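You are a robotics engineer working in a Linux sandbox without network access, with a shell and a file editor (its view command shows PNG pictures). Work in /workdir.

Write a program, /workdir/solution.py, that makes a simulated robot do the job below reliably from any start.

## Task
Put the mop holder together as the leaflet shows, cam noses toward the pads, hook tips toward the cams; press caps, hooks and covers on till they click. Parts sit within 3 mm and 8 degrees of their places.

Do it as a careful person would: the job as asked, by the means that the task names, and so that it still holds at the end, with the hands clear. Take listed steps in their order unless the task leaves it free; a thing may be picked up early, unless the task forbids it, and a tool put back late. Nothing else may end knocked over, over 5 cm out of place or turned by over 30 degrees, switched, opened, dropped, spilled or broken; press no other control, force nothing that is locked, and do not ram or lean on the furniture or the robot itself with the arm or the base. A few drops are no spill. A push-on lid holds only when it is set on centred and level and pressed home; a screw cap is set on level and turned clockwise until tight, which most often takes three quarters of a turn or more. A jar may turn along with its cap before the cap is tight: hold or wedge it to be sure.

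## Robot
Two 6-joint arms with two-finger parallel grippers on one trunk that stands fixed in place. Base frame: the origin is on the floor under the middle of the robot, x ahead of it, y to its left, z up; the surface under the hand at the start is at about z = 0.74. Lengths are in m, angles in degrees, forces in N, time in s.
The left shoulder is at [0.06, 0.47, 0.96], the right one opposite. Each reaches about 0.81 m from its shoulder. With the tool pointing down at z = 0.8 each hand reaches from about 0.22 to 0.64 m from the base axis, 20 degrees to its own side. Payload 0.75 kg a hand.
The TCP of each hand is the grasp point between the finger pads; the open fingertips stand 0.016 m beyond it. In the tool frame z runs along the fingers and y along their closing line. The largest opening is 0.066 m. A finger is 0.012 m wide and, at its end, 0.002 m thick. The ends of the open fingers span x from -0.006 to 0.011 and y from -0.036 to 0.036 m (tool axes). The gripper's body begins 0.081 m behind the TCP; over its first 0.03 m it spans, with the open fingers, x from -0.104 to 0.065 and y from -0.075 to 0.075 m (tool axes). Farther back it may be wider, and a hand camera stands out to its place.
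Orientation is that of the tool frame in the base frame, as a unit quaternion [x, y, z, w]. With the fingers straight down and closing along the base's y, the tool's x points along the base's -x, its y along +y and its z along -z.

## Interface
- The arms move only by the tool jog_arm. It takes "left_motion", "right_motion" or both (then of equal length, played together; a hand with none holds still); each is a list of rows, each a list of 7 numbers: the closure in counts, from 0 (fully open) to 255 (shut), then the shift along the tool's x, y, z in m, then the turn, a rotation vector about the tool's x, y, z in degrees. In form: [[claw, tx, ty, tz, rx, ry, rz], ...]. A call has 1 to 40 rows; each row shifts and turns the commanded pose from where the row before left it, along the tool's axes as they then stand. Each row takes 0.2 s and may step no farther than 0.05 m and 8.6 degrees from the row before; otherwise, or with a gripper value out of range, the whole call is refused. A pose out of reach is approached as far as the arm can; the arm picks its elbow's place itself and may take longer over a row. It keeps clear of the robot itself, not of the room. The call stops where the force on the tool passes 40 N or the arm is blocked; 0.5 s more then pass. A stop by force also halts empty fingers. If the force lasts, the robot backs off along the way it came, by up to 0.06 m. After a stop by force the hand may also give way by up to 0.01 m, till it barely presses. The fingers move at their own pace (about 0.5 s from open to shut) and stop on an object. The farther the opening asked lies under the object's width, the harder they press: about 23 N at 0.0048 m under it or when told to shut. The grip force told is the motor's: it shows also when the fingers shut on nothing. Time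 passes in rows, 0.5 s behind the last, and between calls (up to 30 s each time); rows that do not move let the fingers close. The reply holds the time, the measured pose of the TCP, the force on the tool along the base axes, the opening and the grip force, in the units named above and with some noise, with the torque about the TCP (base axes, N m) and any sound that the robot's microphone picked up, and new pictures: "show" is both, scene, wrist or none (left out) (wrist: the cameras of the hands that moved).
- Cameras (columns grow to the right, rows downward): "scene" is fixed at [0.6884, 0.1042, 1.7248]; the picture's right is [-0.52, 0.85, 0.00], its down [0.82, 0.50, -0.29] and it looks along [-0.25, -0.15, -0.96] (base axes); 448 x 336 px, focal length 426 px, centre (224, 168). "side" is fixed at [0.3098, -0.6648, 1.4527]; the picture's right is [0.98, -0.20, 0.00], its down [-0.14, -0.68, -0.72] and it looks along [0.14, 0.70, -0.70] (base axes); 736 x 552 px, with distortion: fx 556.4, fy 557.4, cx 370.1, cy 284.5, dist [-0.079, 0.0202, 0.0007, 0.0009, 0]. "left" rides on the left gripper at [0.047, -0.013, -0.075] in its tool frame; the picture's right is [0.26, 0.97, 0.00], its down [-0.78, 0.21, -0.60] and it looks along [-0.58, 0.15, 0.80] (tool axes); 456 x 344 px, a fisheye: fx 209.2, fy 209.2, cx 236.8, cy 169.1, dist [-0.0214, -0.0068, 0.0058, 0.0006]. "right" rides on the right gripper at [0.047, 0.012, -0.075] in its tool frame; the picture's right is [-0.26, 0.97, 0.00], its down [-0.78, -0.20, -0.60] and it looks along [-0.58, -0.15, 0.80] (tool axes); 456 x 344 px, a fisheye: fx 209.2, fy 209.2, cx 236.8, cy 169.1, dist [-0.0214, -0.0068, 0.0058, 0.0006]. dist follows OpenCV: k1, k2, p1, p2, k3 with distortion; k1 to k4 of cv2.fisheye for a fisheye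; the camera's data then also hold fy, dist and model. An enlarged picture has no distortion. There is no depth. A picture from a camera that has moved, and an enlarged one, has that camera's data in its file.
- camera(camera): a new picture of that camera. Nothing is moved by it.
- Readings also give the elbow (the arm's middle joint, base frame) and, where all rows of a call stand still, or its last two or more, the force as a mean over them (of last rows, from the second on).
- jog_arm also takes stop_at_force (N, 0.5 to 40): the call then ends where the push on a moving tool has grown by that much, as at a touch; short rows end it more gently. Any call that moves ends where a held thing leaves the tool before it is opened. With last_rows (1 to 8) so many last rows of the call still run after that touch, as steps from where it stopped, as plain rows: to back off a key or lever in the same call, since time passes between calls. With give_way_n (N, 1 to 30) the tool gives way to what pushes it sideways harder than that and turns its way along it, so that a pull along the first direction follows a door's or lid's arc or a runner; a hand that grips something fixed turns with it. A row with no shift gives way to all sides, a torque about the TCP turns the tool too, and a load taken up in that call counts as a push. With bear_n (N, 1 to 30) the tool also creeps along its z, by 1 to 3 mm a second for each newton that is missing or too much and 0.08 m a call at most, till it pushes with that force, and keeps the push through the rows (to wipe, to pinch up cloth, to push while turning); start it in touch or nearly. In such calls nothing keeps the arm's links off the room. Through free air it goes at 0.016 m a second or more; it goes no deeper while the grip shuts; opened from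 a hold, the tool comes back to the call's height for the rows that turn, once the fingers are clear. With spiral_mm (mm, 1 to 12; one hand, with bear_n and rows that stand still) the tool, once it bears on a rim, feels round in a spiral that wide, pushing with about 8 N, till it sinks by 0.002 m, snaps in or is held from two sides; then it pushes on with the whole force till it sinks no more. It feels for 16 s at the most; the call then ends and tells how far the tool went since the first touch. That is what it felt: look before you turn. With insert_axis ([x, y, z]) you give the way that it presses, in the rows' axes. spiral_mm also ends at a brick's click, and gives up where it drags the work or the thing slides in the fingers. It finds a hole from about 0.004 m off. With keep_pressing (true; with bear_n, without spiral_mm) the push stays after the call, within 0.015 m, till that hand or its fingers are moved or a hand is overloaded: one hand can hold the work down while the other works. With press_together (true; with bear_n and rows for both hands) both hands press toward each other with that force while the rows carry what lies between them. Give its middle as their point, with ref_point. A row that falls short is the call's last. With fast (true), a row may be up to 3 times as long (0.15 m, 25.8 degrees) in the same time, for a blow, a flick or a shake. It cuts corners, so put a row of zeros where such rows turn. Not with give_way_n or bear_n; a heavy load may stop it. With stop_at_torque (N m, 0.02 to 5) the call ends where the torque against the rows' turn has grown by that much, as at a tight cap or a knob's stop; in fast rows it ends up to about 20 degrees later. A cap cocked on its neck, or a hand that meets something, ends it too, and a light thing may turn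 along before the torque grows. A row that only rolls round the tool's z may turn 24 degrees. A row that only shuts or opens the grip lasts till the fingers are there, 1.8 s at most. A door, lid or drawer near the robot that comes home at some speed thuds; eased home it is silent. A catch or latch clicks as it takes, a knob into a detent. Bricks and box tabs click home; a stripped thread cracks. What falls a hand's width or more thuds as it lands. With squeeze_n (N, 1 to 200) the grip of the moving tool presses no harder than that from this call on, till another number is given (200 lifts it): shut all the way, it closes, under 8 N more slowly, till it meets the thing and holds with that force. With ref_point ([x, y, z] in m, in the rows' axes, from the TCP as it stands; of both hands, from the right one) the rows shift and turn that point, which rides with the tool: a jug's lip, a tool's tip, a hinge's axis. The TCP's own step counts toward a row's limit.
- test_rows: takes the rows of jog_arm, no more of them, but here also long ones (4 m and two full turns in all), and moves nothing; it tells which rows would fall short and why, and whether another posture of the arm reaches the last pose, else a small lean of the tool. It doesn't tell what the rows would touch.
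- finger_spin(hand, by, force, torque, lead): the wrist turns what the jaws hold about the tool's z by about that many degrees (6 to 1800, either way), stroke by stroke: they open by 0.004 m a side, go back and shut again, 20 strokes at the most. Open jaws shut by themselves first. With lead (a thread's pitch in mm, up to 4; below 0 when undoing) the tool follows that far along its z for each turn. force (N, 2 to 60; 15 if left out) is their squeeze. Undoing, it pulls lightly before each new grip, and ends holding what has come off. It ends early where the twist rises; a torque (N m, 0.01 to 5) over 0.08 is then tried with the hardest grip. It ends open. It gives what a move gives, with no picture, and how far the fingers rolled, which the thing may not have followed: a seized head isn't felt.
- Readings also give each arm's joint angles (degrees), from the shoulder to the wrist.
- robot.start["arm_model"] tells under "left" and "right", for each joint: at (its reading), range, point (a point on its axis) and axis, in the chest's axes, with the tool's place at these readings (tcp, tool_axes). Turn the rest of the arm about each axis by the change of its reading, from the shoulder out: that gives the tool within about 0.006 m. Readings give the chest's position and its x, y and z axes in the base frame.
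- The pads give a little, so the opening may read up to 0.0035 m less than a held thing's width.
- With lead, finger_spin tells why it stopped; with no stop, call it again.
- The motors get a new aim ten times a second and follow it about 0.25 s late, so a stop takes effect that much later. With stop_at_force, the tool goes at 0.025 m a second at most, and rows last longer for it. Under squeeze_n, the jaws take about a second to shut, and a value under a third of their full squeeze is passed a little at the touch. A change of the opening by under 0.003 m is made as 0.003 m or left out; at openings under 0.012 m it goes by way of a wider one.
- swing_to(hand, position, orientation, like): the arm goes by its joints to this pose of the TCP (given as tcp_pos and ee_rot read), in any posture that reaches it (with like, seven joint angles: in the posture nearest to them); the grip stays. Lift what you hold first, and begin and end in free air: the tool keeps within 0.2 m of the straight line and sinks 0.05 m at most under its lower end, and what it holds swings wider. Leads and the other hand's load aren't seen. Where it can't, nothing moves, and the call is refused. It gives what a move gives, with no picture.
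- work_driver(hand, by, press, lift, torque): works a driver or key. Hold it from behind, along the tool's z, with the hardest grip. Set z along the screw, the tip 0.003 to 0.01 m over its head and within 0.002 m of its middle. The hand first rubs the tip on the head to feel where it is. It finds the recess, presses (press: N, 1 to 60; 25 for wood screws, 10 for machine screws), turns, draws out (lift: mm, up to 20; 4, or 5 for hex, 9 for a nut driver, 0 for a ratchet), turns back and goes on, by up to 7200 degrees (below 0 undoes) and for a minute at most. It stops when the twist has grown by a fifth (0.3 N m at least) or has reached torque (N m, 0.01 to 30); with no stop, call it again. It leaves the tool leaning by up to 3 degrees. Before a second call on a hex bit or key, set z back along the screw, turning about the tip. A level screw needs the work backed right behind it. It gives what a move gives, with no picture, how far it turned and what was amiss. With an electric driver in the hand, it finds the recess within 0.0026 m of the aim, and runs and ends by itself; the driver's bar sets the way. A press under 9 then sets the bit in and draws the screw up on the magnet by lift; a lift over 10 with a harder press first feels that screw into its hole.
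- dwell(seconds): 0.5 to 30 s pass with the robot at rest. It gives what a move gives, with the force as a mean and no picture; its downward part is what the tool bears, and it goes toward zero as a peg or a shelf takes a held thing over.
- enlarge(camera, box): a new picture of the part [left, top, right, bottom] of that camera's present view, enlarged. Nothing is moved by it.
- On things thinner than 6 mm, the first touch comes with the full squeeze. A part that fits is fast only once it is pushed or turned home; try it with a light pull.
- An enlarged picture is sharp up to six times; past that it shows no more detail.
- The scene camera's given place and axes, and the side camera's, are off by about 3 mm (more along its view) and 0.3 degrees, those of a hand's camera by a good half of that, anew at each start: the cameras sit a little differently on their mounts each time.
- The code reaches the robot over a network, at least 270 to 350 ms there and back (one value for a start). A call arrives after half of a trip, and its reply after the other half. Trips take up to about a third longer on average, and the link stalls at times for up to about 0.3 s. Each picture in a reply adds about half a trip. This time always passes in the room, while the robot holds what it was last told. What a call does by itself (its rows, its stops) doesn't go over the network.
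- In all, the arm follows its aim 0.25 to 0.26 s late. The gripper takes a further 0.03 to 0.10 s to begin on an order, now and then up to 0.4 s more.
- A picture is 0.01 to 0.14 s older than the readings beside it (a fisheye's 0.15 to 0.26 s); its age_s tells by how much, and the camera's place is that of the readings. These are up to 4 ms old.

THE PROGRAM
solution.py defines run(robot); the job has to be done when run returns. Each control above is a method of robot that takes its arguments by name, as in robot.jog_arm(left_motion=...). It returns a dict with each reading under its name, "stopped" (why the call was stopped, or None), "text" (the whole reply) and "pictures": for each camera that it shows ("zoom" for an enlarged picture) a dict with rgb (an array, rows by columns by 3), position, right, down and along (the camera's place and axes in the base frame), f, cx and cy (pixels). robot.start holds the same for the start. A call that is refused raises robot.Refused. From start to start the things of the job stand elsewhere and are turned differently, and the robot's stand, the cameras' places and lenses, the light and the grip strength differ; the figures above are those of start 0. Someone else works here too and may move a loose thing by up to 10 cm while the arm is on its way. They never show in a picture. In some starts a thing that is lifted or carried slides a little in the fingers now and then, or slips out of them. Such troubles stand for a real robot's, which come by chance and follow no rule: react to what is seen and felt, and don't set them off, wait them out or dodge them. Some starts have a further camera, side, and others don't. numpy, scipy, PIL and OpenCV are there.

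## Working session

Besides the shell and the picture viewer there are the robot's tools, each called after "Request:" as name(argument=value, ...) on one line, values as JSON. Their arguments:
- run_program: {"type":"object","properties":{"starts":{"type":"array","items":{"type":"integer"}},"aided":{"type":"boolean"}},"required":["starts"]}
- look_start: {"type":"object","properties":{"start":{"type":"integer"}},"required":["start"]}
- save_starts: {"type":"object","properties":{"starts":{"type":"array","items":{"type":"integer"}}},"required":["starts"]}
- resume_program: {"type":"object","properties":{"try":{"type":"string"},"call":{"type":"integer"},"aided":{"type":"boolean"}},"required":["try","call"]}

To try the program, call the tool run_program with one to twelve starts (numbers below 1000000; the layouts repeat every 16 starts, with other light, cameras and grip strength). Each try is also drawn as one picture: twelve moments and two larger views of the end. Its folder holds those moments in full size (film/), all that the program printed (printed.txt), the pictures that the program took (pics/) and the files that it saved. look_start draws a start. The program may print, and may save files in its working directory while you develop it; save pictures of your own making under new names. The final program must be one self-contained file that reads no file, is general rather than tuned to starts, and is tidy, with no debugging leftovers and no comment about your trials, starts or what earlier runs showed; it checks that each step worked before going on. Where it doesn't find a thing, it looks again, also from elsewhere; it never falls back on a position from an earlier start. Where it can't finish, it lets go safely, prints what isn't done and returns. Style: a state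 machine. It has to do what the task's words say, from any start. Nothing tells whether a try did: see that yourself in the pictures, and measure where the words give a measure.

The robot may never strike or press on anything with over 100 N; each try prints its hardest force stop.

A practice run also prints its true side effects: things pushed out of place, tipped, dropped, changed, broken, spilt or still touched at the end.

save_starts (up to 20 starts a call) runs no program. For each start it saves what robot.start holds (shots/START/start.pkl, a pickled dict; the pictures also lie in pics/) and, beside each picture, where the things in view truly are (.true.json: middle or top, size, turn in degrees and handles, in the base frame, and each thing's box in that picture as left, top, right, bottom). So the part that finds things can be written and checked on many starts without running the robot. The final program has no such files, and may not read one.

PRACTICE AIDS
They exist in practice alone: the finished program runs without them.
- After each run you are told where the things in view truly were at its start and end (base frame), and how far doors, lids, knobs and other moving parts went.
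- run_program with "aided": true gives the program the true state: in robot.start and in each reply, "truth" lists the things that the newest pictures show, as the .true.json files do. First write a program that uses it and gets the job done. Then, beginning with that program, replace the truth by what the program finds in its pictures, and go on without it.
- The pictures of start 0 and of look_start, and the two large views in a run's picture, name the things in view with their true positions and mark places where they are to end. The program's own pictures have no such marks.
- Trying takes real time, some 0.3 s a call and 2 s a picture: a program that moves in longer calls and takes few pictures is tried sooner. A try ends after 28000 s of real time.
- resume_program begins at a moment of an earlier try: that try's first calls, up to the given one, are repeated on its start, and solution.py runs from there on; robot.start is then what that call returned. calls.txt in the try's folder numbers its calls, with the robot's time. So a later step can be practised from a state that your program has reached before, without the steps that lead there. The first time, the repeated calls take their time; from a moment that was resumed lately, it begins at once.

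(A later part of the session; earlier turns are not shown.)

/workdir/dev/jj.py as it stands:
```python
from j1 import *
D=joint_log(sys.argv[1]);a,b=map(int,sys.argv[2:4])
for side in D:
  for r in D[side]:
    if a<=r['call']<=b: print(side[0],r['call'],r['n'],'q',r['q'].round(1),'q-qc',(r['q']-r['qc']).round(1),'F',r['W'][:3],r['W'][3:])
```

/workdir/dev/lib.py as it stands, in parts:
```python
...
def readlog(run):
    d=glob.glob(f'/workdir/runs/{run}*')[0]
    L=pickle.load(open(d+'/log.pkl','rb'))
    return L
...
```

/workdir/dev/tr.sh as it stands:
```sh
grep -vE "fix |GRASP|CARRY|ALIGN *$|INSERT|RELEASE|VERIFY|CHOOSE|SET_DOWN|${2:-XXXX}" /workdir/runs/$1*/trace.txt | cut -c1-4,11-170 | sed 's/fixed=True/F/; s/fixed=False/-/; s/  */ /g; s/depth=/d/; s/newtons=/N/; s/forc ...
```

Request:
run_program(starts=[33,34,36,41,42,44], aided=true)

```text
start 33: the program ran to its end; ended at 1006 s after 676 calls; force stops 0; side effects: none; picture: runs/015_start33/film.png
truly, at the start (base frame, m): grip cam middle [0.529, 0.347, 0.761], turned -100.0 degrees; grip pad middle [0.574, -0.393, 0.763], turned -84.0 degrees; grip cam middle [0.423, 0.29, 0.761], turned -90.0 degrees; grip pad middle [0.565, -0.302, 0.763], turned 143.0 degrees; grip cam middle [0.635, 0.294, 0.761], turned 94.0 degrees; grip pad middle [0.639, -0.276, 0.763], turned 179.0 degrees; cam cap middle [0.401, 0.19, 0.756], turned 46.0 degrees; cam cap middle [0.585, 0.276, 0.756], turned 12.0 degrees; cam cap middle [0.326, 0.076, 0.756], turned 40.0 degrees; tool hook middle [0.42, -0.235, 0.782], turned -90.0 degrees; tool hook middle [0.42, -0.295, 0.782], turned -90.0 degrees; tool hook middle [0.42, -0.355, 0.782], turned -90.0 degrees; screw cover middle [0.327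, 0.181, 0.756], turned 7.0 degrees; screw cover middle [0.303, -0.194, 0.754], turned -23.0 degrees; mop holder work board middle [0.485, -0.055, 0.751], turned -90.0 degrees; holder rail middle [0.515, -0.055, 0.769], turned -90.0 degrees
truly, at the end (base frame, m): grip cam middle [0.53, 0.059, 0.769], turned -89.0 degrees; grip pad middle [0.528, -0.188, 0.771], turned -90.0 degrees; grip cam middle [0.53, -0.041, 0.769], turned -89.0 degrees; grip pad middle [0.528, 0.011, 0.771], turned -90.0 degrees; grip cam middle [0.53, -0.142, 0.769], turned -90.0 degrees; grip pad middle [0.528, -0.089, 0.771], turned -91.0 degrees; cam cap middle [0.53, 0.064, 0.789], turned 18.0 degrees; cam cap middle [0.53, -0.136, 0.789], turned -45.0 degrees; cam cap middle [0.53, -0.036, 0.789], turned 21.0 degrees; tool hook middle [0.489, -0.036, 0.785], turned -91.0 degrees; tool hook middle [0.489, -0.136, 0.785], turned -90.0 degrees; tool hook middle [0.489, 0.064, 0.785], turned -90.0 degrees; screw cover middle [0.514, 0.111, 0.765], turned -90.0 degrees; screw cover middle [0.514, -0.223, 0.765], turned 90.0 degrees; glass spray bottle middle [0.336, 0.655, 0.816], turned -78.0 degrees; folded blue t-shirt middle [0.43, -0.61, 0.771], turned -89.0 degrees

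start 34: the program ran to its end; ended at 1366 s after 839 calls; force stops 0; side effects: none; picture: runs/015_start34/film.png
truly, at the start (base frame, m): grip cam middle [0.494, 0.343, 0.761], turned 153.0 degrees; grip pad middle [0.64, -0.01, 0.763], turned 28.0 degrees; grip cam middle [0.506, 0.184, 0.761], turned -55.0 degrees; grip pad middle [0.381, -0.259, 0.763], turned 55.0 degrees; grip cam middle [0.669, 0.243, 0.761], turned 121.0 degrees; grip pad middle [0.551, -0.29, 0.763], turned 95.0 degrees; cam cap middle [0.592, 0.21, 0.756], turned -29.0 degrees; cam cap middle [0.608, 0.357, 0.756], turned 41.0 degrees; cam cap middle [0.441, 0.305, 0.756], turned -122.0 degrees; tool hook middle [0.47, -0.235, 0.782], turned -90.0 degrees; tool hook middle [0.47, -0.295, 0.782], turned -90.0 degrees; tool hook middle [0.47, -0.355, 0.782], turned -90.0 degrees; screw cover middle [0.689, 0.18, 0.756], turned 78.0 degrees; screw cover middle [0.439, -0.126, 0.756], turned 119.0 degrees; mop holder work board middle [0.535, -0.055, 0.751], turned -90.0 degrees; holder rail middle [0.565, -0.055, 0.769], turned -90.0 degrees
truly, at the end (base frame, m): grip cam middle [0.581, 0.06, 0.769], turned -87.0 degrees; grip pad middle [0.578, 0.012, 0.771], turned 90.0 degrees; grip cam middle [0.58, -0.04, 0.769], turned -88.0 degrees; grip pad middle [0.578, -0.088, 0.771], turned 90.0 degrees; grip cam middle [0.58, -0.14, 0.769], turned -91.0 degrees; grip pad middle [0.578, -0.188, 0.771], turned 90.0 degrees; cam cap middle [0.58, 0.065, 0.789], turned -25.0 degrees; cam cap middle [0.58, -0.135, 0.789], turned -70.0 degrees; cam cap middle [0.58, -0.035, 0.789], turned -177.0 degrees; tool hook middle [0.539, 0.065, 0.785], turned -88.0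 degrees; tool hook middle [0.539, -0.035, 0.785], turned -91.0 degrees; tool hook middle [0.539, -0.135, 0.785], turned -90.0 degrees; screw cover middle [0.564, -0.222, 0.765], turned 90.0 degrees; screw cover middle [0.564, 0.112, 0.765], turned 89.0 degrees; glass spray bottle middle [0.386, 0.655, 0.816], turned -78.0 degrees; folded blue t-shirt middle [0.48, -0.61, 0.771], turned -89.0 degrees

start 36: the program ran to its end; ended at 1304 s after 845 calls; force stops 0; side effects: none; picture: runs/015_start36/film.png
truly, at the start (base frame, m): grip cam middle [0.6, 0.213, 0.761], turned -171.0 degrees; grip pad middle [0.534, -0.356, 0.763], turned -126.0 degrees; grip cam middle [0.519, 0.333, 0.761], turned -101.0 degrees; grip pad middle [0.421, -0.372, 0.763], turned 167.0 degrees; grip cam middle [0.452, 0.289, 0.761], turned 34.0 degrees; grip pad middle [0.462, -0.16, 0.763], turned -173.0 degrees; cam cap middle [0.675, 0.272, 0.756], turned -2.0 degrees; cam cap middle [0.658, 0.32, 0.756], turned -176.0 degrees; cam cap middle [0.643, 0.171, 0.756], turned -101.0 degrees; tool hook middle [0.47, -0.235, 0.782], turned -90.0 degrees; tool hook middle [0.47, -0.295, 0.782], turned -90.0 degrees; tool hook middle [0.47, -0.355, 0.782], turned -90.0 degrees; screw cover middle [0.358, 0.043, 0.756], turned 126.0 degrees; screw cover middle [0.455, -0.111, 0.756], turned 95.0 degrees; glass spray bottle middle [0.386, 0.655, 0.816], turned -78.0 degrees; pink sponge middle [0.382, 0.76, 0.77], turned -94.0 degrees
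truly, at the end (base frame, m): grip cam middle [0.581, -0.141, 0.769], turned -88.0 degrees; grip pad middle [0.579, -0.189, 0.771], turned 90.0 degrees; grip cam middle [0.581, 0.059, 0.769], turned -93.0 degrees; grip pad middle [0.579, -0.089, 0.771], turned 90.0 degrees; grip cam middle [0.581, -0.041, 0.769], turned -88.0 degrees; grip pad middle [0.578, 0.012, 0.771], turned 90.0 degrees; cam cap middle [0.581, -0.036, 0.789], turned -50.0 degrees; cam cap middle [0.581, -0.136, 0.789], turned 75.0 degrees; cam cap middle [0.58, 0.064, 0.789], turned -127.0 degrees; tool hook middle [0.539, 0.064, 0.785], turned -89.0 degrees; tool hook middle [0.54, -0.036, 0.785], turned -90.0 degrees; tool hook middle [0.54, -0.136, 0.785], turned -90.0 degrees; screw cover middle [0.564, 0.111, 0.765], turned -90.0 degrees; screw cover middle [0.565, -0.223, 0.765], turned 90.0 degrees; glass spray bottle middle [0.386, 0.655, 0.816], turned -78.0 degrees; folded blue t-shirt middle [0.48, -0.61, 0.771], turned -89.0 degrees

start 41: the program ran to its end; ended at 1251 s after 814 calls; force stops 0; side effects: mh cover on the floor; picture: runs/015_start41/film.png
truly, at the start (base frame, m): grip cam middle [0.567, 0.41, 0.761], turned 126.0 degrees; grip pad middle [0.412, -0.362, 0.763], turned 85.0 degrees; grip cam middle [0.501, 0.447, 0.761], turned 177.0 degrees; grip pad middle [0.325, -0.189, 0.763], turned -147.0 degrees; grip cam middle [0.545, 0.351, 0.761], turned 177.0 degrees; grip pad middle [0.324, -0.14, 0.763], turned 68.0 degrees; cam cap middle [0.404, 0.427, 0.756], turned -175.0 degrees; cam cap middle [0.4, 0.285, 0.756], turned -113.0 degrees; cam cap middle [0.29, 0.25, 0.756], turned -141.0 degrees; tool hook middle [0.37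, -0.135, 0.782], turned -90.0 degrees; tool hook middle [0.37, -0.195, 0.782], turned -90.0 degrees; tool hook middle [0.37, -0.255, 0.782], turned -90.0 degrees; screw cover middle [0.351, 0.203, 0.756], turned 27.0 degrees; screw cover middle [0.563, -0.164, 0.756], turned -117.0 degrees; mop holder work board middle [0.435, 0.045, 0.751], turned -90.0 degrees; holder rail middle [0.465, 0.045, 0.769], turned -90.0 degrees
truly, at the end (base frame, m): grip cam middle [0.492, 0.029, 0.761], turned -179.0 degrees; grip pad middle [0.32, -0.026, 0.773], turned -23.0 degrees; grip cam middle [0.193, 0.053, 0.766], turned -26.0 degrees; grip pad middle [0.412, -0.065, 0.777], turned 157.0 degrees; grip cam middle [0.471, -0.033, 0.761], turned -93.0 degrees; grip pad middle [0.228, 0.012, 0.77], turned 157.0 degrees; cam cap middle [0.405, 0.427, 0.756], turned -175.0 degrees; cam cap middle [0.401, 0.285, 0.756], turned -113.0 degrees; cam cap middle [0.291, 0.25, 0.756], turned -141.0 degrees; tool hook middle [0.38, -0.125, 0.768], turned -55.0 degrees; tool hook middle [0.371, -0.195, 0.782], turned -90.0 degrees; tool hook middle [0.371, -0.255, 0.782], turned -90.0 degrees; screw cover middle [0.094, 0.161, 0.007], turned -36.0 degrees; screw cover middle [0.564, -0.164, 0.756], turned -117.0 degrees; folded blue t-shirt middle [0.38, -0.51, 0.771], turned -89.0 degrees; folded blue t-shirt middle [0.39, -0.506, 0.75], turned -91.0 degrees
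Not done: the cam at [0.479, 0.168] isn't in place.
Not done: the cam at [0.479, 0.068] isn't in place.
Not done: the cam at [0.479, -0.032] isn't in place.
Not done: the pad at [0.477, -0.085] isn't in place.
Not done: the cap at [0.479, 0.168] isn't in place.
Not done: the cap at [0.479, 0.068] isn't in place.
Not done: the cap at [0.479, -0.032] isn't in place.
Not done: the hook at [0.433, 0.168] isn't in place.
Not done: the hook at [0.433, 0.068] isn't in place.
Not done: the hook at [0.433, -0.032] isn't in place.
Not done: the cover at [0.463, 0.215] isn't in place.
Not done: the cover at [0.463, -0.119] isn't in place.

start 42: the program ran to its end; ended at 1372 s after 921 calls; force stops 15, the hardest at 60 N; side effects: none; picture: runs/015_start42/film.png
truly, at the start (base frame, m): grip cam middle [0.654, 0.288, 0.761], turned 150.0 degrees; grip pad middle [0.373, -0.165, 0.763], turned -144.0 degrees; grip cam middle [0.493, 0.347, 0.761], turned 135.0 degrees; grip pad middle [0.392, -0.334, 0.763], turned -108.0 degrees; grip cam middle [0.534, 0.181, 0.761], turned -52.0 degrees; grip pad middle [0.43, -0.17, 0.763], turned -17.0 degrees; cam cap middle [0.599, 0.26, 0.756], turned 23.0 degrees; cam cap middle [0.639, 0.337, 0.756], turned 14.0 degrees; cam cap middle [0.352, 0.072, 0.752], turned 44.0 degrees; tool hook middle [0.47, -0.235, 0.782], turned -90.0 degrees; tool hook middle [0.47, -0.295, 0.782], turned -90.0 degrees; tool hook middle [0.47, -0.355, 0.782], turned -90.0 degrees; screw cover middle [0.416, 0.124, 0.756], turned -30.0 degrees; screw cover middle [0.4, 0.017, 0.756], turned -163.0 degrees; mop holder work board middle [0.535, -0.055, 0.751], turned -90.0 degrees; holder rail middle [0.565, -0.055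, 0.769], turned -90.0 degrees
truly, at the end (base frame, m): grip cam middle [0.584, 0.059, 0.77], turned -90.0 degrees; grip pad middle [0.585, 0.012, 0.773], turned -87.0 degrees; grip cam middle [0.599, -0.147, 0.774], turned -80.0 degrees; grip pad middle [0.598, -0.188, 0.776], turned -86.0 degrees; grip cam middle [0.591, -0.041, 0.772], turned -81.0 degrees; grip pad middle [0.591, -0.088, 0.775], turned 94.0 degrees; cam cap middle [0.597, -0.134, 0.793], turned -21.0 degrees; cam cap middle [0.584, 0.065, 0.791], turned -115.0 degrees; cam cap middle [0.59, -0.035, 0.791], turned -78.0 degrees; tool hook middle [0.469, -0.235, 0.782], turned -90.0 degrees; tool hook middle [0.469, -0.295, 0.782], turned -90.0 degrees; tool hook middle [0.469, -0.355, 0.782], turned -90.0 degrees; screw cover middle [0.415, 0.124, 0.756], turned -30.0 degrees; screw cover middle [0.399, 0.017, 0.756], turned -163.0 degrees; glass spray bottle middle [0.386, 0.655, 0.816], turned -78.0 degrees; folded blue t-shirt middle [0.48, -0.61, 0.771], turned -89.0 degrees
Not done: the cam at [0.576, -0.137] isn't in place.
Not done: the hook at [0.529, 0.063] isn't in place.
Not done: the hook at [0.53, -0.037] isn't in place.
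Not done: the hook at [0.53, -0.137] isn't in place.
Not done: the cover at [0.559, 0.11] isn't in place.
Not done: the cover at [0.56, -0.224] isn't in place.

start 44: the program ran to its end; ended at 1103 s after 726 calls; force stops 0; side effects: none; picture: runs/015_start44/film.png
truly, at the start (base frame, m): grip cam middle [0.563, 0.238, 0.761], turned 75.0 degrees; grip pad middle [0.408, -0.518, 0.763], turned -110.0 degrees; grip cam middle [0.44, 0.22, 0.761], turned 152.0 degrees; grip pad middle [0.546, -0.265, 0.763], turned -23.0 degrees; grip cam middle [0.541, 0.151, 0.761], turned -21.0 degrees; grip pad middle [0.421, -0.394, 0.763], turned 68.0 degrees; cam cap middle [0.35, 0.287, 0.756], turned 144.0 degrees; cam cap middle [0.417, 0.16, 0.756], turned -45.0 degrees; cam cap middle [0.27, 0.092, 0.756], turned 129.0 degrees; tool hook middle [0.37, -0.285, 0.782], turned -90.0 degrees; tool hook middle [0.37, -0.345, 0.782], turned -90.0 degrees; tool hook middle [0.37, -0.405, 0.782], turned -90.0 degrees; screw cover middle [0.314, 0.214, 0.756], turned 58.0 degrees; screw cover middle [0.578, -0.052, 0.756], turned -15.0 degrees; mop holder work board middle [0.435, -0.105, 0.751], turned -90.0 degrees; holder rail middle [0.465, -0.105, 0.769], turned -90.0 degrees
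truly, at the end (base frame, m): grip cam middle [0.48, 0.009, 0.769], turned -93.0 degrees; grip pad middle [0.478, -0.239, 0.771], turned -90.0 degrees; grip cam middle [0.48, -0.091, 0.769], turned -88.0 degrees; grip pad middle [0.478, -0.039, 0.771], turned 90.0 degrees; grip cam middle [0.48, -0.191, 0.769], turned -90.0 degrees; grip pad middle [0.478, -0.139, 0.771], turned 90.0 degrees; cam cap middle [0.48, -0.086, 0.789], turned 24.0 degrees; cam cap middle [0.48, 0.014, 0.789], turned -33.0 degrees; cam cap middle [0.48, -0.186, 0.789], turned 53.0 degrees; tool hook middle [0.439, 0.014, 0.785], turned -90.0 degrees; tool hook middle [0.439, -0.086, 0.785], turned -91.0 degrees; tool hook middle [0.439, -0.186, 0.785], turned -91.0 degrees; screw cover middle [0.464, -0.273, 0.765], turned 90.0 degrees; screw cover middle [0.464, 0.061, 0.765], turned -90.0 degrees; glass spray bottle middle [0.286, 0.605, 0.816], turned -78.0 degrees; folded blue t-shirt middle [0.38, -0.66, 0.771], turned -89.0 degrees
```

```bash
cd /workdir/dev; sh tr.sh 015_start41 "ease|push|LIFT|CHECK_HOLD|held|hover|grip|at e" | cut -c1-150 | head -70
```

```text
 0 FIND_RAIL 
 4 CALIBRATE 
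 18 saw parts=[('pad', 234, -140, 15), ('pad', 186, -141, 14), ('hook', 300, -95, 33), ('hook', 239, -95, 36), ('hook', 180, -95, 33), ('cover', 209, 
 21 saw parts=[('pad', 185, -141, 15), ('pad', 234, -140, 15), ('pad', 407, -53, 14), ('hook', 180, -95, 33), ('hook', 240, -95, 33), ('hook', 300, -9
 37 saw parts=[('cam', -402, 36, 12), ('cap', -205, -175, 7), ('cap', -240, -65, 7), ('cover', -158, -114, 8)]
 40 saw parts=[('cam', -366, 101, 11), ('cam', -402, 35, 11), ('cam', -306, 79, 12), ('cap', -204, -175, 7), ('cap', -240, -65, 7), ('cap', -382, -61,
 40 APPROACH cam at [-306 79 12.] -> 80 left c8.8 w28 tilt 25>25 q[ 46 61 46 17 51 -30.]
 43 saw parts=[('cam', -365, 105, 11), ('cam', -305, 83, 11)]
 68 in e[0.4 0 0.1 1.0 0.4 -0.5]
 76 review kind=cam o0.96 s0.98 v0.90 misfit=[0.5 0.3 0.2 1.7] rival=01
 76 APPROACH cam at [-366 101 11.] -> -20 left c5.4 w28 tilt 5>5 q[ 42 57 50 7 70 -45.]
 80 saw parts=[('cam', -339, 51, 11), ('cam', -401, 39, 12)]
 80 APPROACH cam at [-339 51 11.] -> -20 left c5.6 w28 tilt -5>-5 q[ 41 57 51 6 70 135.]
 83 saw parts=[('cam', -401, 37, 12), ('cam', -342, 51, 12)]
 108 in e[0 -0.3 -0.4 0 0.9 0.1]
 116 review kind=cam o0.97 s0.96 v0.91 misfit=[0.4 0.4 0.2 0.6] rival=0.01
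 116 APPROACH cam at [-402 35 11.] -> -120 left c7.4 w39 tilt -10>-10 q[33 53 59 8 77 36.]
 119 saw parts=[('cam', -401, 36, 11)]
 143 in e[0.1 0.3 -0.9 0.1 -0.4 -0.3]
 151 review kind=cam o0.66 s0.43 v0.90 misfit=[3.6 2.3 10.6 13.1] rival=0.32
 151 BAD SEAT 
 151 APPROACH cam at [-115 9 22.] -> -120 left c6.3 w28 tilt -3>0 q[ 35 46 72 3 62 -50.]
 154 saw parts=[('cam', -123, 2, 22)]
 154 APPROACH cam at [-123 2 22.] -> -120 left c7.5 w39 tilt -1>-5 q[34 50 65 5 69 38.]
 157 saw parts=[('cam', -126, -1, 22)]
 182 in e[0.2 0.2 0.8 1.2 -0.2 0.4]
 190 review kind=cam o0.94 s0.86 v0.90 misfit=[2.6 0.4 4.6 0.8] rival=0.06
 190 BAD SEAT 
 190 APPROACH cam at [-116 15 20.] -> -120 left c5.6 w28 tilt -0>0 q[ 35 46 72 3 62 -50.]
 193 saw parts=[('cam', -115, 15, 21)]
 193 APPROACH pad at [ 185 -141 15.] -> -67 left c10.1 w12 tilt 35>35 q[ 49 40 91 -48 35 93.]
 196 saw parts=[('pad', 235, -139, 14), ('pad', 186, -140, 15), ('hook', 242, -93, 33), ('hook', 181, -96, 36)]
 222 in e[-1.5 -2.3 7.3 -0.6 0.6 -0.4]
 222 MISS 
 235 in e[-2.0 -2.1 7.3 -0.3 1.4 -0.3]
 235 MISS 
 248 in e[-1.4 -2.1 7.2 -0.9 0.2 -0.5]
 248 MISS 
 261 in e[-1.8 -2.7 6.7 -1.2 0.1 -0.9]
 261 MISS 
 273 in e[-2.1 -2.6 7.2 0.2 0.8 -0.9]
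 273 MISS 
 285 in e[-3.1 -4.3 9.3 11.5 3.4 -1.8]
 285 MISS 
 297 down e[-1.0 1.2 -1.7 0.3 0 0]
 299 APPROACH pad at [ 100 -110 14.] -> -67 left c5.5 w36 tilt -5>-5 q[ 42 54 55 -1 75 -40.]
 302 saw parts=[('pad', 118, -122, 13)]
 302 APPROACH pad at [ 118 -122 13.] -> -67 left c6.2 w12 tilt 14>15 q[ 44 46 72 -10 52 57.]
 305 saw parts=[('pad', 100, -111, 12)]
 305 APPROACH pad at [ 100 -111 12.] -> -67 left c5.4 w36 tilt -7>-5 q[ 42 54 55 -1 75 -40.]
 308 saw parts=[('pad', 118, -122, 13)]
 308 APPROACH pad at [ 118 -122 13.] -> -67 left c6.0 w36 tilt -11>-10 q[ 44 58 49 -4 82 -38.]
 311 saw parts=[('pad', 118, -123, 14)]
 335 in e[-0.2 -0.2 -0.2 -0.5 0.2 0.0]
 341 review kind=pad o0.93 s0.89 v0.95 misfit=[0.4 0.9 0.4 0.1] rival=06
 341 APPROACH pad at [407 -53 14.] -> 33 right c7.1 w36 tilt -25>-25 q[ 43 59 49 23 56 125.]
 347 saw parts=[('pad', 408, -54, 15)]
 372 in e[-2.6 1.7 8.9 1.3 0.9 0]
 372 MISS 
 385 in e[-4.2 3.0 11.3 2.5 3.1 0.2]
 385 MISS 
 398 in e[-1.0 0.9 1.1 0.2 1.7 0.4]
 404 review kind=pad o0.75 s0.87 v1.00 misfit=[0.6 1.8 1.1 0.0] rival=0.01
 404 BAD SEAT 
 404 APPROACH pad at [34 14 24.] -> 33 left c6.1 w36 tilt 19>20 q[ 42 57 51 22 63 -51.]
 410 saw parts=[('pad', 33, 14, 22), ('pad', 136, 18, 14)]
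 410 APPROACH pad at [ 234 -140 15.] -> 133 right c6.6 w36 tilt 5>5 q[ 41 54 54 7 68 -49.]
 416 saw parts=[('pad', 231, -143, 10), ('hook', 237, -99, 31)]
 416 APPROACH pad at [ 231 -143 10.] -> 133 right c6.4 w12 tilt -10>-10 q[ 45 49 64 -2 60 -132.]
 419 saw parts=[('pad', 248, -139, 11), ('hook', 246, -79, 37)]
```

View /workdir/runs/015_start41/film.png

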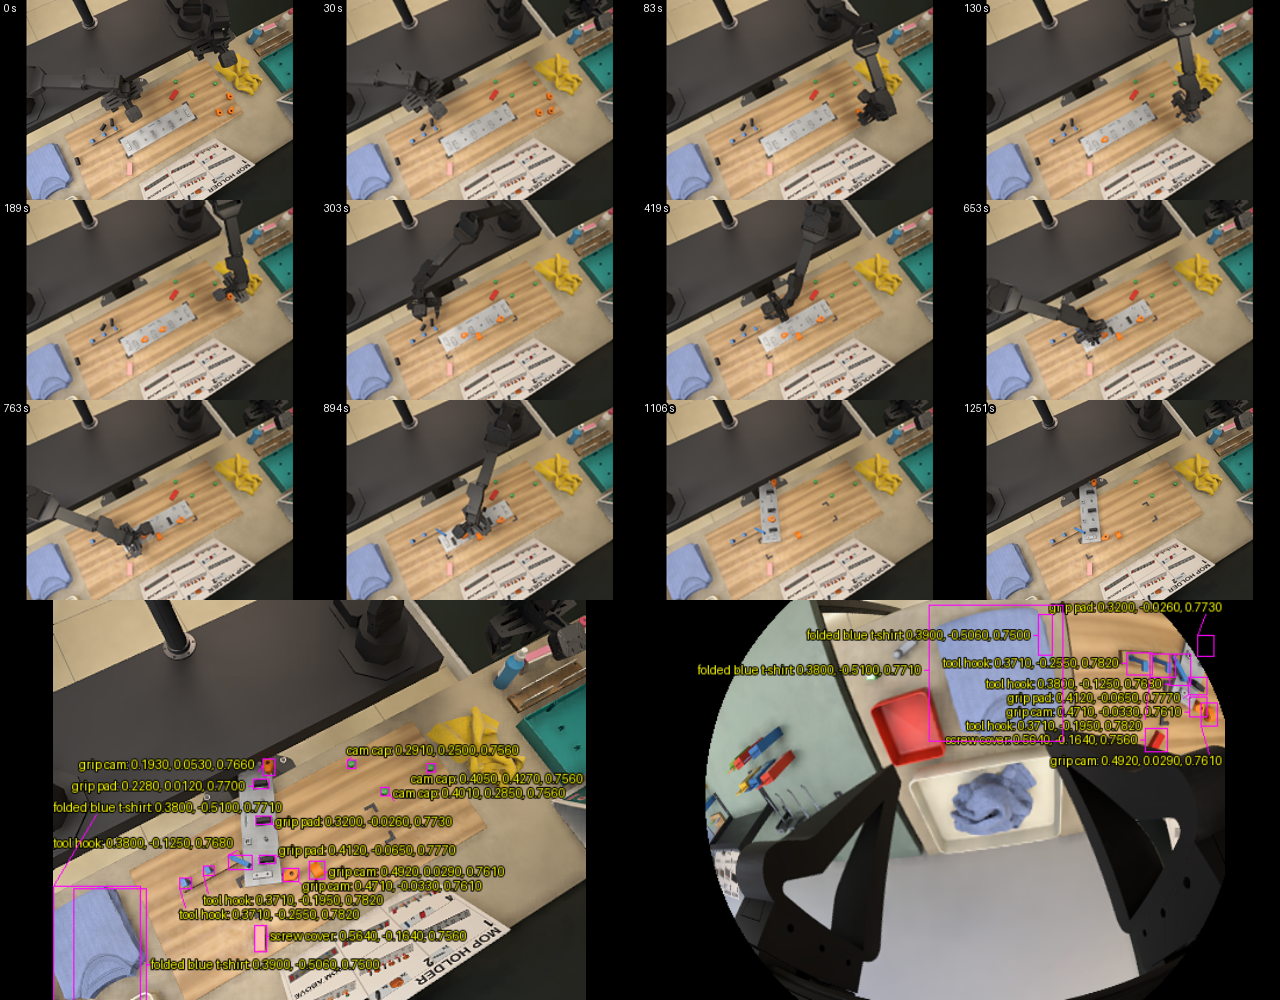

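```bash
cd /workdir/dev && cat > tt.py <<'EOF'
from lib import *
# truth over calls: tt.py RUN a b namepart...
L=readlog(sys.argv[1]);a,b=map(int,sys.argv[2:4])
for e in L:
    if 'r' in e and a<=e['call']<=b and e['r'].get('truth'):
        t=e['r']['truth'];t=t['things'] if isinstance(t,dict) and 'things' in t else t
        if isinstance(t,dict): t=[x for v in t.values() for x in (v['things'] if isinstance(v,dict) else v)]
        if e.get('name') in('enlarge','camera'): print(e['call'],'; '.join('%s %s y%.0f t%.0f'%(x['name'].split()[-1],(np.array(x['centre'])*1000).round().astype(int).tolist(),x['yaw'],x['tilt']) for x in t if 'centre' in x and any(n in x['name'] for n in sys.argv[4:])))
EOF
python3 tt.py 015_start41 70 195 "grip cam" rail; sh tr.sh 015_start41 "XX" | awk '$1>=119&&$1<=152' | cut -c1-130; grep -E "fix " ../runs/015_start41/trace.txt | awk '$1>=100&&$1<=200'
```

```text
76 cam [567, 410, 761] y126 t0; cam [501, 447, 761] y177 t0; cam [480, -40, 769] y-91 t0; rail [464, 46, 769] y-90 t0
80 cam [515, 388, 761] y146 t0; cam [501, 447, 761] y177 t0; cam [480, -40, 769] y-91 t0
83 cam [515, 388, 761] y146 t0; cam [501, 447, 761] y177 t0; cam [480, -40, 769] y-91 t0
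93 cam [514, 387, 780] y146 t0; cam [501, 447, 761] y177 t0; cam [480, -40, 769] y-91 t0
97 cam [482, 63, 819] y-90 t1; cam [501, 447, 761] y177 t0; cam [480, -40, 769] y-91 t0; rail [464, 46, 769] y-90 t0
101 cam [479, 59, 809] y-90 t4; cam [501, 447, 761] y177 t0; cam [480, -40, 769] y-91 t0; rail [464, 46, 769] y-90 t0
116 cam [480, 61, 769] y-91 t0; cam [501, 447, 761] y177 t0; cam [480, -40, 769] y-91 t0; rail [464, 46, 769] y-90 t0
119 cam [480, 61, 769] y-91 t0; cam [501, 447, 761] y177 t0; cam [480, -40, 769] y-91 t0
129 cam [480, 61, 769] y-91 t0; cam [501, 448, 780] y178 t0; cam [480, -40, 769] y-91 t0
133 cam [480, 61, 769] y-91 t0; cam [480, 159, 823] y-90 t0; cam [480, -40, 769] y-91 t0; rail [464, 46, 769] y-90 t0
136 cam [480, 61, 769] y-91 t0; cam [479, 160, 813] y-90 t5; cam [480, -40, 769] y-91 t0; rail [464, 46, 769] y-90 t0
151 cam [471, 51, 772] y-96 t5; cam [476, 169, 771] y38 t4; cam [477, -32, 771] y27 t4; rail [457, 45, 773] y-90 t4
154 cam [467, 45, 772] y-84 t5; cam [466, 168, 771] y78 t5; cam [466, -32, 771] y71 t5; rail [449, 44, 773] y-90 t5
157 cam [500, 28, 765] y177 t90; cam [463, 171, 771] y84 t5; cam [463, -30, 771] y83 t5; rail [447, 46, 773] y-90 t5
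168 cam [500, 28, 765] y178 t90; cam [462, 171, 790] y84 t5; cam [462, -29, 771] y84 t5; rail [445, 46, 773] y-89 t5
172 cam [499, 28, 764] y178 t90; cam [479, 159, 824] y-89 t1; cam [462, -29, 771] y84 t5; rail [445, 46, 773] y-89 t5
175 cam [499, 28, 764] y178 t90; cam [479, 160, 811] y-90 t5; cam [462, -29, 771] y84 t5; rail [445, 46, 773] y-89 t5
190 cam [499, 28, 764] y179 t90; cam [479, 161, 770] y-91 t5; cam [462, -29, 772] y85 t5; rail [444, 45, 774] y-89 t5
193 cam [499, 28, 764] y179 t90; cam [479, 161, 770] y-91 t5; cam [462, -29, 772] y85 t5; rail [444, 45, 774] y-89 t5
 119 saw parts=[('cam', -401, 36, 11)]
 119 hover o0.99 s1.00 v0.98 c[-0.8 1.4 0 0.1 0.1 -0.8] -
 122 ease e[-1.1 2.1 -0.5 0.0 0.0 0.0]
 123 ease e[-0.1 0.1 -0.3 0.0 0.0 0.0]
 124 ease e[1.0 -1.1 -0.1 0.0 0.0 0.0]
 125 ease e[-0.4 -0.9 -0.9 0.0 0.0 0.0]
 126 at e[0.4 0.1 0.3 -0.1 0 0.2]
 127 grip g36.0 width=39.0
 127 LIFT 
 129 held o0.97 s0.84 v0.98 c[0.0 -0.1 -0.5 -0.3 -0.1 0.5] - chi=0.47
 132 CHECK_HOLD 
 133 held o0.97 s0.81 v0.98 c[0 0 -0.6 -0.1 0.1 0.5] F chi=0.51
 136 held o0.98 s0.73 v0.96 c[0 0 -0.6 -0.1 0.1 0.3] F chi=0.26
 136 ease e[0.5 0.1 -2.3 0.0 0.0 0.0]
 137 ease e[-0.6 0.9 -1.1 0.0 0.0 0.0]
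 138 ease e[-0.1 0.7 0.4 0.0 0.0 0.0]
 139 ease e[0.2 0.0 -0.6 0.0 0.0 0.0]
 140 ease e[-0.8 0.4 -0.2 0.0 0.0 0.0]
 141 ease e[-0.6 0.2 -0.6 0.0 0.0 0.0]
 142 ease e[-0.2 0.1 -0.8 0.0 0.0 0.0]
 143 in e[0.1 0.3 -0.9 0.1 -0.4 -0.3]
 144 push N0 height=11.9 f[-6.1 2.7 2.8]
 145 push N0 height=6.4 f[0.8 -1.8 3.1]
 146 push N4 height=-0.8 f[-3.1 1.3 6.1]
 151 review kind=cam o0.66 s0.43 v0.90 misfit=[3.6 2.3 10.6 13.1] rival=0.32
 151 BAD SEAT 
 151 APPROACH cam at [-115 9 22.] -> -120 left c6.3 w28 tilt -3>0 q[ 35 46 72 3 62 -50.]
 101  165s       fix cha=[0.2 -0.2 0.3 -0.1 -0.0 -0.0]
 116  182s       fix cha=[0.0 -0.0 0.1 0.0 -0.1 0.1]
 133  210s       fix cha=[0.6 0.9 0.9 -0.0 0.1 -0.0]
 136  213s       fix cha=[-0.4 -0.7 -0.4 -0.1 0.1 0.1]
```

```bash
cd /workdir/dev && python3 jj.py 015_start41 141 151
```

```text
l 141 1 q [32.9 49.5 60.5  8.2 77.  35.1] q-qc [ 0.   0.4 -1.   0.   0.6 -0.1] F [-11.3   7.3   1. ] [-0.14 -0.13  0.02]
l 142 1 q [32.9 50.3 59.7  8.2 77.7 35.1] q-qc [ 0.   0.4 -1.   0.   0.7 -0.2] F [-10.8   7.    0.9] [-0.16 -0.11  0.05]
l 143 1 q [32.9 51.2 58.9  8.2 78.1 35.4] q-qc [ 0.   0.5 -0.9  0.   0.4  0. ] F [-11.4   6.6   1.9] [-0.13 -0.07  0.03]
l 144 2 q [32.9 51.8 59.   8.1 77.5 35.3] q-qc [ 0.   0.5 -1.6 -0.1  0.8  0.1] F [-6.1  2.7  2.8] [0.01 0.01 0.01]
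l 145 2 q [32.9 52.2 59.3  8.2 76.8 35.2] q-qc [-0.   0.3 -1.6 -0.   0.8  0.2] F [ 0.8 -1.8  3.1] [0.08 0.19 0.02]
l 146 2 q [32.9 52.6 59.9  8.2 75.5 35.1] q-qc [ 0.  -0.3 -1.3  0.   0.4  0.3] F [-3.1  1.3  6.1] [ 0.2   0.18 -0.04]
l 147 1 q [32.9 52.6 59.9  8.2 75.5 35.1] q-qc [ 0.   0.4 -1.7  0.   0.7  0.3] F [-1.2 -0.7  5.6] [ 0.04 -0.08  0.05]
l 148 1 q [33.  52.6 60.3  8.2 75.5 35.1] q-qc [ 0.1  0.4 -1.3  0.   0.7  0.3] F [ 3.8 -2.4  2. ] [-0.04  0.16  0.04]
l 149 6 q [32.9 49.  58.4  7.9 81.4 35.7] q-qc [ 0.   2.1 -0.7 -0.1  0.3  0. ] F [ 3.7 -2.4 -5. ] [-0.15 -0.13  0.04]
l 150 1 q [32.9 49.  58.3  7.8 81.7 35.7] q-qc [-0.   2.1 -0.8 -0.2  0.6  0. ] F [ 0.9 -0.5 -4.7] [-0.17 -0.13  0.  ]
```

```bash
cd /workdir/dev && python3 - <<'EOF'
from lib import *
for e in readlog('015_start41'):
    if e['tag']=='call' and 146<=e['call']<=150:
        r=e['r'];print(e['call'],r['clock'],np.array(e['kw']['left_motion'])[:,0],r['left_finger_gap'],r['left_finger_force'],r['left_tcp_pos'],r.get('heard'),r['stopped'])
        if e['call']==149: print(np.array(e['kw']['left_motion'])*[1,1000,1000,1000,1,1,1])
EOF
H=200 S=400 python3 show.py 015_start41 133 136 151; ls ../runs/015_start41/film
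```

```text
146 224.2 [255. 255.] 0.036 32.8 [0.4852, 0.1618, 0.7838] None None
147 225.2 [255.] 0.036 32.5 [0.4853, 0.1618, 0.7838] None None
148 226.4 [50.] 0.0534 0.2 [0.4834, 0.1623, 0.7823] None None
149 228.4 [50. 50. 50. 50. 50. 50.] 0.0534 0.1 [0.4834, 0.1637, 0.8266] None None
[[ 50.    -0.43  -4.1  -20.88   0.87  -1.08  -0.02]
 [ 50.     1.72  -0.25  -8.2    0.02   0.02   0.03]
 [ 50.     1.58  -0.05  -8.2   -0.04  -0.02   0.05]
 [ 50.     1.72  -0.24  -8.2    0.02   0.02   0.04]
 [ 50.     1.72  -0.23  -8.2    0.02   0.02   0.04]
 [ 50.     1.6   -0.06  -8.19  -0.03  -0.02   0.05]]
150 229.6 [0.] 0.0655 0.1 [0.4834, 0.1643, 0.8273] None None
00_0s.png
01_30s.png
02_83s.png
03_130s.png
04_189s.png
05_303s.png
06_419s.png
07_653s.png
08_763s.png
09_894s.png
10_1106s.png
11_1251s.png
```

View /tmp/a.png

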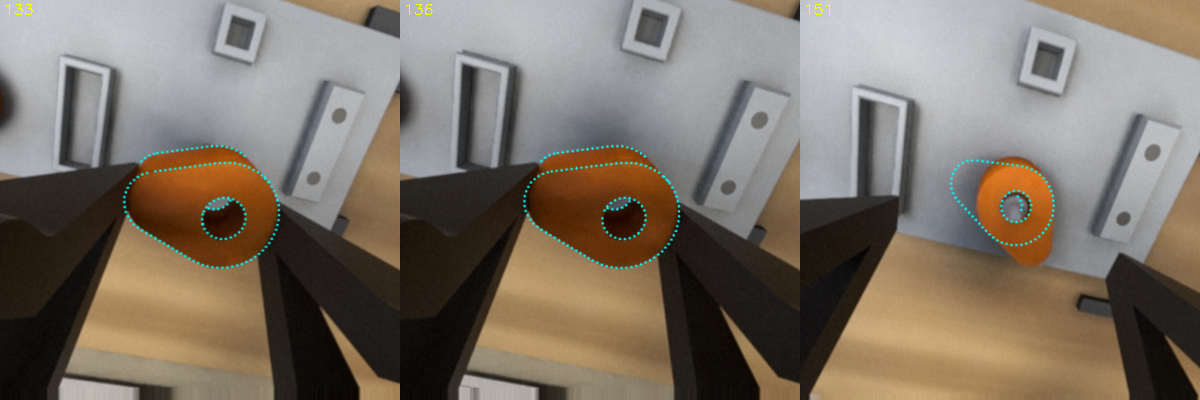

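```bash
cd /workdir/dev && grep -nE "STOP|BAD|MISS|PRESS|INSPECT|RECOVER|HEARD" ../runs/015_start42/trace.txt | grep -v STOPOVER | cut -c1-150 | head -24; python3 tt.py 015_start42 1 920 rail | awk '{k=$3 $4 $5 $6 $7; if(k!=p && k!="")print; if(k!="")p=k}' | head -20
```

```text
222: 263  405s     MISS 
309: 352  529s INSPECT 
355: 401  619s PRESS 
367: 418  644s     HEARD None STOP stopped in row 3 (right hand): the force on the tool passed its limit at 46 N (the readings are from after the stop
372: 421  647s PRESS 
384: 438  670s     HEARD None STOP stopped in row 3 (right hand): the force on the tool passed its limit at 42 N (the readings are from after the stop
389: 441  673s PRESS 
401: 459  697s     HEARD None STOP stopped in row 3 (right hand): the force on the tool passed its limit at 48 N (the readings are from after the stop
406: 462  700s PRESS 
418: 480  724s     HEARD None STOP stopped in row 3 (right hand): the force on the tool passed its limit at 47 N (the readings are from after the stop
423: 483  727s PRESS 
435: 500  750s     HEARD None STOP stopped in row 3 (right hand): the force on the tool passed its limit at 50 N (the readings are from after the stop
440: 503  753s PRESS 
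452: 520  776s     HEARD None STOP stopped in row 3 (right hand): the force on the tool passed its limit at 46 N (the readings are from after the stop
457: 523  779s PRESS 
469: 540  802s     HEARD snap STOP stopped in row 3 (right hand): the force on the tool passed its limit at 46 N (the readings are from after the stop
525: 602  899s     HEARD snap STOP None
567: 648  972s PRESS 
578: 665  996s     HEARD None STOP stopped in row 3 (left hand): the force on the tool passed its limit at 40 N (the readings are from after the stop)
583: 668  999s PRESS 
595: 686 1023s     HEARD None STOP stopped in row 2 (left hand): the force on the tool passed its limit at 44 N (the readings are from after the stop)
600: 689 1026s PRESS 
611: 706 1048s     HEARD None STOP stopped in row 3 (left hand): the force on the tool passed its limit at 41 N (the readings are from after the stop)
616: 709 1051s PRESS 
14 rail [565, -55, 769] y-90 t0
235 rail [564, -55, 769] y-90 t0
265 rail [564, -54, 769] y-90 t0
319 rail [564, -55, 769] y-90 t0
462 rail [565, -54, 769] y-90 t0
483 rail [566, -54, 769] y-90 t0
523 rail [565, -54, 769] y-90 t0
543 rail [566, -54, 769] y-90 t0
607 rail [565, -55, 769] y-90 t0
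648 rail [565, -54, 769] y-90 t0
668 rail [565, -55, 769] y-90 t0
791 rail [564, -55, 769] y-90 t0
861 rail [564, -54, 776] y-90 t2
866 rail [564, -54, 769] y-90 t0
880 rail [564, -54, 774] y-90 t2
885 rail [564, -54, 769] y-90 t0
898 rail [566, -54, 776] y-90 t2
903 rail [576, -56, 773] y-86 t1
```

```bash
cd /workdir/dev && sh tr.sh 015_start42 "saw|LIFT|CHECK" | awk '($1>=358&&$1<=441)' | cut -c1-110; echo ...;  sh tr.sh 015_start42 "saw|LIFT|CHECK|ease|push|held" | awk '($1>=700)' | cut -c1-110 | head -60
```

```text
 362 review kind=cam o0.94 s0.99 v0.89 misfit=[0.4 0.0 0.4 2.9] rival=0.01
 362 review kind=cam o0.94 s0.98 v0.90 misfit=[0.2 0.0 0.5 2.0] rival=00
 362 review kind=pad o0.72 s0.96 v0.84 misfit=[0.1 0.3 0.1 0.1] rival=01
 362 APPROACH cap at [-127 -213 2.] -> -20 right c9.3 w21 tilt -4>30 q[40 60 46 2 44 -5.]
 368 hover o0.98 s0.98 v0.99 c[1.2 0 0.9 -0.2 -0.5 -2.1] -
 371 ease e[-1.2 -0.6 -3.4 0.0 0.0 0.0]
 372 ease e[-0.5 -0.1 -1.1 0.0 0.0 0.0]
 373 ease e[-0.1 -0.2 -0.4 0.0 0.0 0.0]
 374 ease e[0.5 -0.3 -0.1 0.0 0.0 0.0]
 375 at e[0.1 -0.4 0.4 0.4 -0.4 0.4]
 376 grip g19.8 width=21.0
 378 held o0.92 s0.70 v0.98 c[-0.1 0.0 0.3 -0.1 0.2 0] - chi=0.09
 382 held o0.93 s0.85 v0.96 c[0.0 0 0.5 0.0 0.2 0] F chi=0.17
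 385 held o0.91 s0.79 v0.97 c[0.0 0 0.4 -0.1 0.1 0.0] F chi=0.14
 385 ease e[-0.9 1.3 -3.5 0.0 0.0 0.0]
 386 ease e[-0.6 0.7 -1.7 0.0 0.0 0.0]
 387 ease e[-0.2 -0.2 -0.7 0.0 0.0 0.0]
 388 ease e[0.0 -0.5 -0.2 0.0 0.0 0.0]
 389 ease e[0.5 -0.1 0.7 0.0 0.0 0.0]
 390 ease e[-0.1 -0.8 -0.4 0.0 0.0 0.0]
 391 ease e[-0.3 0.2 0.3 0.0 0.0 0.0]
 392 in e[0.3 0.0 1.2 -0.1 0.5 -0.2]
 393 push N4 height=1.4 f[-8.4 -8.1 8.8]
 394 push N9 height=1.2 f[-3.4 -1.6 13.8]
 395 push N14 height=0.7 f[0.8 0.9 16.5]
 396 push N19 height=-2.0 f[3.1 2.8 18.2]
 401 review kind=cap o0.94 s0.96 v0.99 misfit=[0.2 0.8 0.2 0.1] rival=01
 401 PRESS 
 407 ease e[-0.2 -0.8 -3.4 0.0 0.0 0.0]
 408 ease e[-0.2 -0.4 -1.1 0.0 0.0 0.0]
 409 ease e[-0.8 0.5 -0.5 0.0 0.0 0.0]
 410 ease e[-1.6 1.1 -0.4 0.0 0.0 0.0]
 412 push N4 height=1.5 f[-1.0 -0.3 8.8]
 413 push N9 height=0.8 f[-2.0 -2.3 12.8]
 414 push N14 height=0.6 f[7.8 7.8 17.0]
 415 push N19 height=0.5 f[14.0 13.0 21.9]
 416 push N24 height=0.2 f[4.8 4.0 27.1]
 417 push N29 height=0.2 f[11.1 8.4 31.5]
 418 HEARD None STOP stopped in row 3 (right hand): the force on the tool passed its limit at 46 N (the readin
 421 review kind=cap o0.91 s0.97 v0.98 misfit=[0.1 0.9 0.3 0.0] rival=0.00
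 421 PRESS 
 427 ease e[0.2 -0.9 -3.8 0.0 0.0 0.0]
 428 ease e[0.4 -0.7 -2.1 0.0 0.0 0.0]
 429 ease e[-0.7 0.2 0.2 0.0 0.0 0.0]
 430 ease e[-0.8 0.0 -0.3 0.0 0.0 0.0]
 432 push N4 height=1.9 f[-2.0 -2.5 9.9]
 433 push N9 height=1.7 f[4.7 4.2 14.6]
 434 push N14 height=1.1 f[-3.3 -3.0 17.9]
 435 push N19 height=1.0 f[0.8 -0.1 24.0]
 436 push N24 height=0.9 f[1.8 0.8 27.9]
 437 push N29 height=0.9 f[16.6 14.6 31.7]
 438 HEARD None STOP stopped in row 3 (right hand): the force on the tool passed its limit at 42 N (the readin
 441 review kind=cap o0.91 s0.98 v0.99 misfit=[0.8 0.1 0.6 0.0] rival=00
 441 PRESS 
...
 706 HEARD None STOP stopped in row 3 (left hand): the force on the tool passed its limit at 41 N (the reading
 709 review kind=cap o0.86 s0.97 v0.99 misfit=[0.4 1.2 0.2 0.0] rival=0.02
 709 PRESS 
 727 HEARD None STOP stopped in row 2 (left hand): the force on the tool passed its limit at 43 N (the reading
 730 review kind=cap o0.87 s0.95 v1.00 misfit=[0.2 0.9 0.2 0.0] rival=0.00
 730 PRESS 
 748 HEARD None STOP stopped in row 3 (left hand): the force on the tool passed its limit at 43 N (the reading
 751 review kind=cap o0.87 s0.97 v0.99 misfit=[0.4 1.1 0.3 0.1] rival=01
 751 PRESS 
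 768 HEARD None STOP stopped in row 3 (left hand): the force on the tool passed its limit at 40 N (the reading
 771 review kind=cap o0.90 s0.98 v0.97 misfit=[0.3 0.7 0.1 0.1] rival=01
 771 PRESS 
 788 HEARD None STOP stopped in row 3 (left hand): the force on the tool passed its limit at 40 N (the reading
 791 review kind=cap o0.87 s0.98 v1.00 misfit=[0.5 0.9 0.5 0.0] rival=00
 791 PRESS 
 810 HEARD None STOP stopped in row 3 (left hand): the force on the tool passed its limit at 60 N (the reading
 813 INSPECT 
 817 review kind=cam o0.86 s0.89 v0.78 misfit=[0.4 0.2 0.5 9.9] rival=01
 817 BAD SEAT 
 817 review kind=cam o0.83 s0.96 v0.78 misfit=[0.1 0.2 0.5 0.2] rival=0.02
 817 review kind=pad o0.70 s0.96 v0.90 misfit=[0.1 0.1 0.1 0.3] rival=03
 823 review kind=cam o0.88 s0.96 v0.77 misfit=[6.3 3.0 2.0 4.6] rival=0.57
 823 BAD SEAT 
 823 review kind=pad o0.86 s0.85 v0.90 misfit=[0.2 0.1 0.3 0.4] rival=02
 823 review kind=pad o0.73 s0.98 v0.88 misfit=[0.1 0.2 0.1 0.5] rival=01
 823 APPROACH cam at [-114 15 20.] -> -120 left c10.1 w28 tilt 35>35 q[ 31 60 53 33 45 -65.]
 829 hover o0.90 s0.85 v0.63 c[-0.2 0.1 0.6 0.2 -1.1 -1.9] F
 837 at e[-0.3 0.5 0.1 -0.1 0.2 0.1]
 838 grip g25.1 width=28.0
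 838 TURN 
 843 review kind=cam o0.88 s0.88 v0.64 misfit=[0.6 0.4 0.6 2.0] rival=0.01
 843 APPROACH cam at [92 15 23.] -> 80 right c6.9 w28 tilt 21>20 q[ 29 58 51 14 58 -49.]
 849 hover o0.94 s0.94 v0.79 c[1.0 1.2 -2.1 -1.7 0 1.9] F
 858 at e[0 -0.5 0.2 -0.9 1.2 0.5]
 859 grip g26.9 width=28.0
 862 RECOVER 
 866 SEARCH 
 866 APPROACH cam at [92 17 23.] -> 80 right c6.7 w28 tilt 21>20 q[ 29 58 51 14 58 -49.]
 869 hover o0.95 s0.98 v0.78 c[0.3 0.3 -1.7 -0.2 -0.3 0.5] F
 877 at e[0 0.2 -0.2 0.1 0.6 -0.3]
 878 grip g26.9 width=28.0
 881 RECOVER 
 885 SEARCH 
 885 APPROACH cam at [93 17 20.] -> 80 right c6.8 w28 tilt 23>20 q[ 30 59 49 13 61 -48.]
 888 hover o0.95 s0.97 v0.78 c[0.0 0 0.0 -0.7 -1.2 0.9] F
 895 at e[0 0 0.2 0.1 -0.8 0.3]
 896 grip g27.1 width=28.0
 899 RECOVER 
 903 SEARCH 
 903 MAKE_ROOM 
 903 SEARCH 
 907 MAKE_ROOM 
 907 SEARCH 
 910 MAKE_ROOM 
 910 SEARCH 
 913 MAKE_ROOM 
 913 SEARCH 
```

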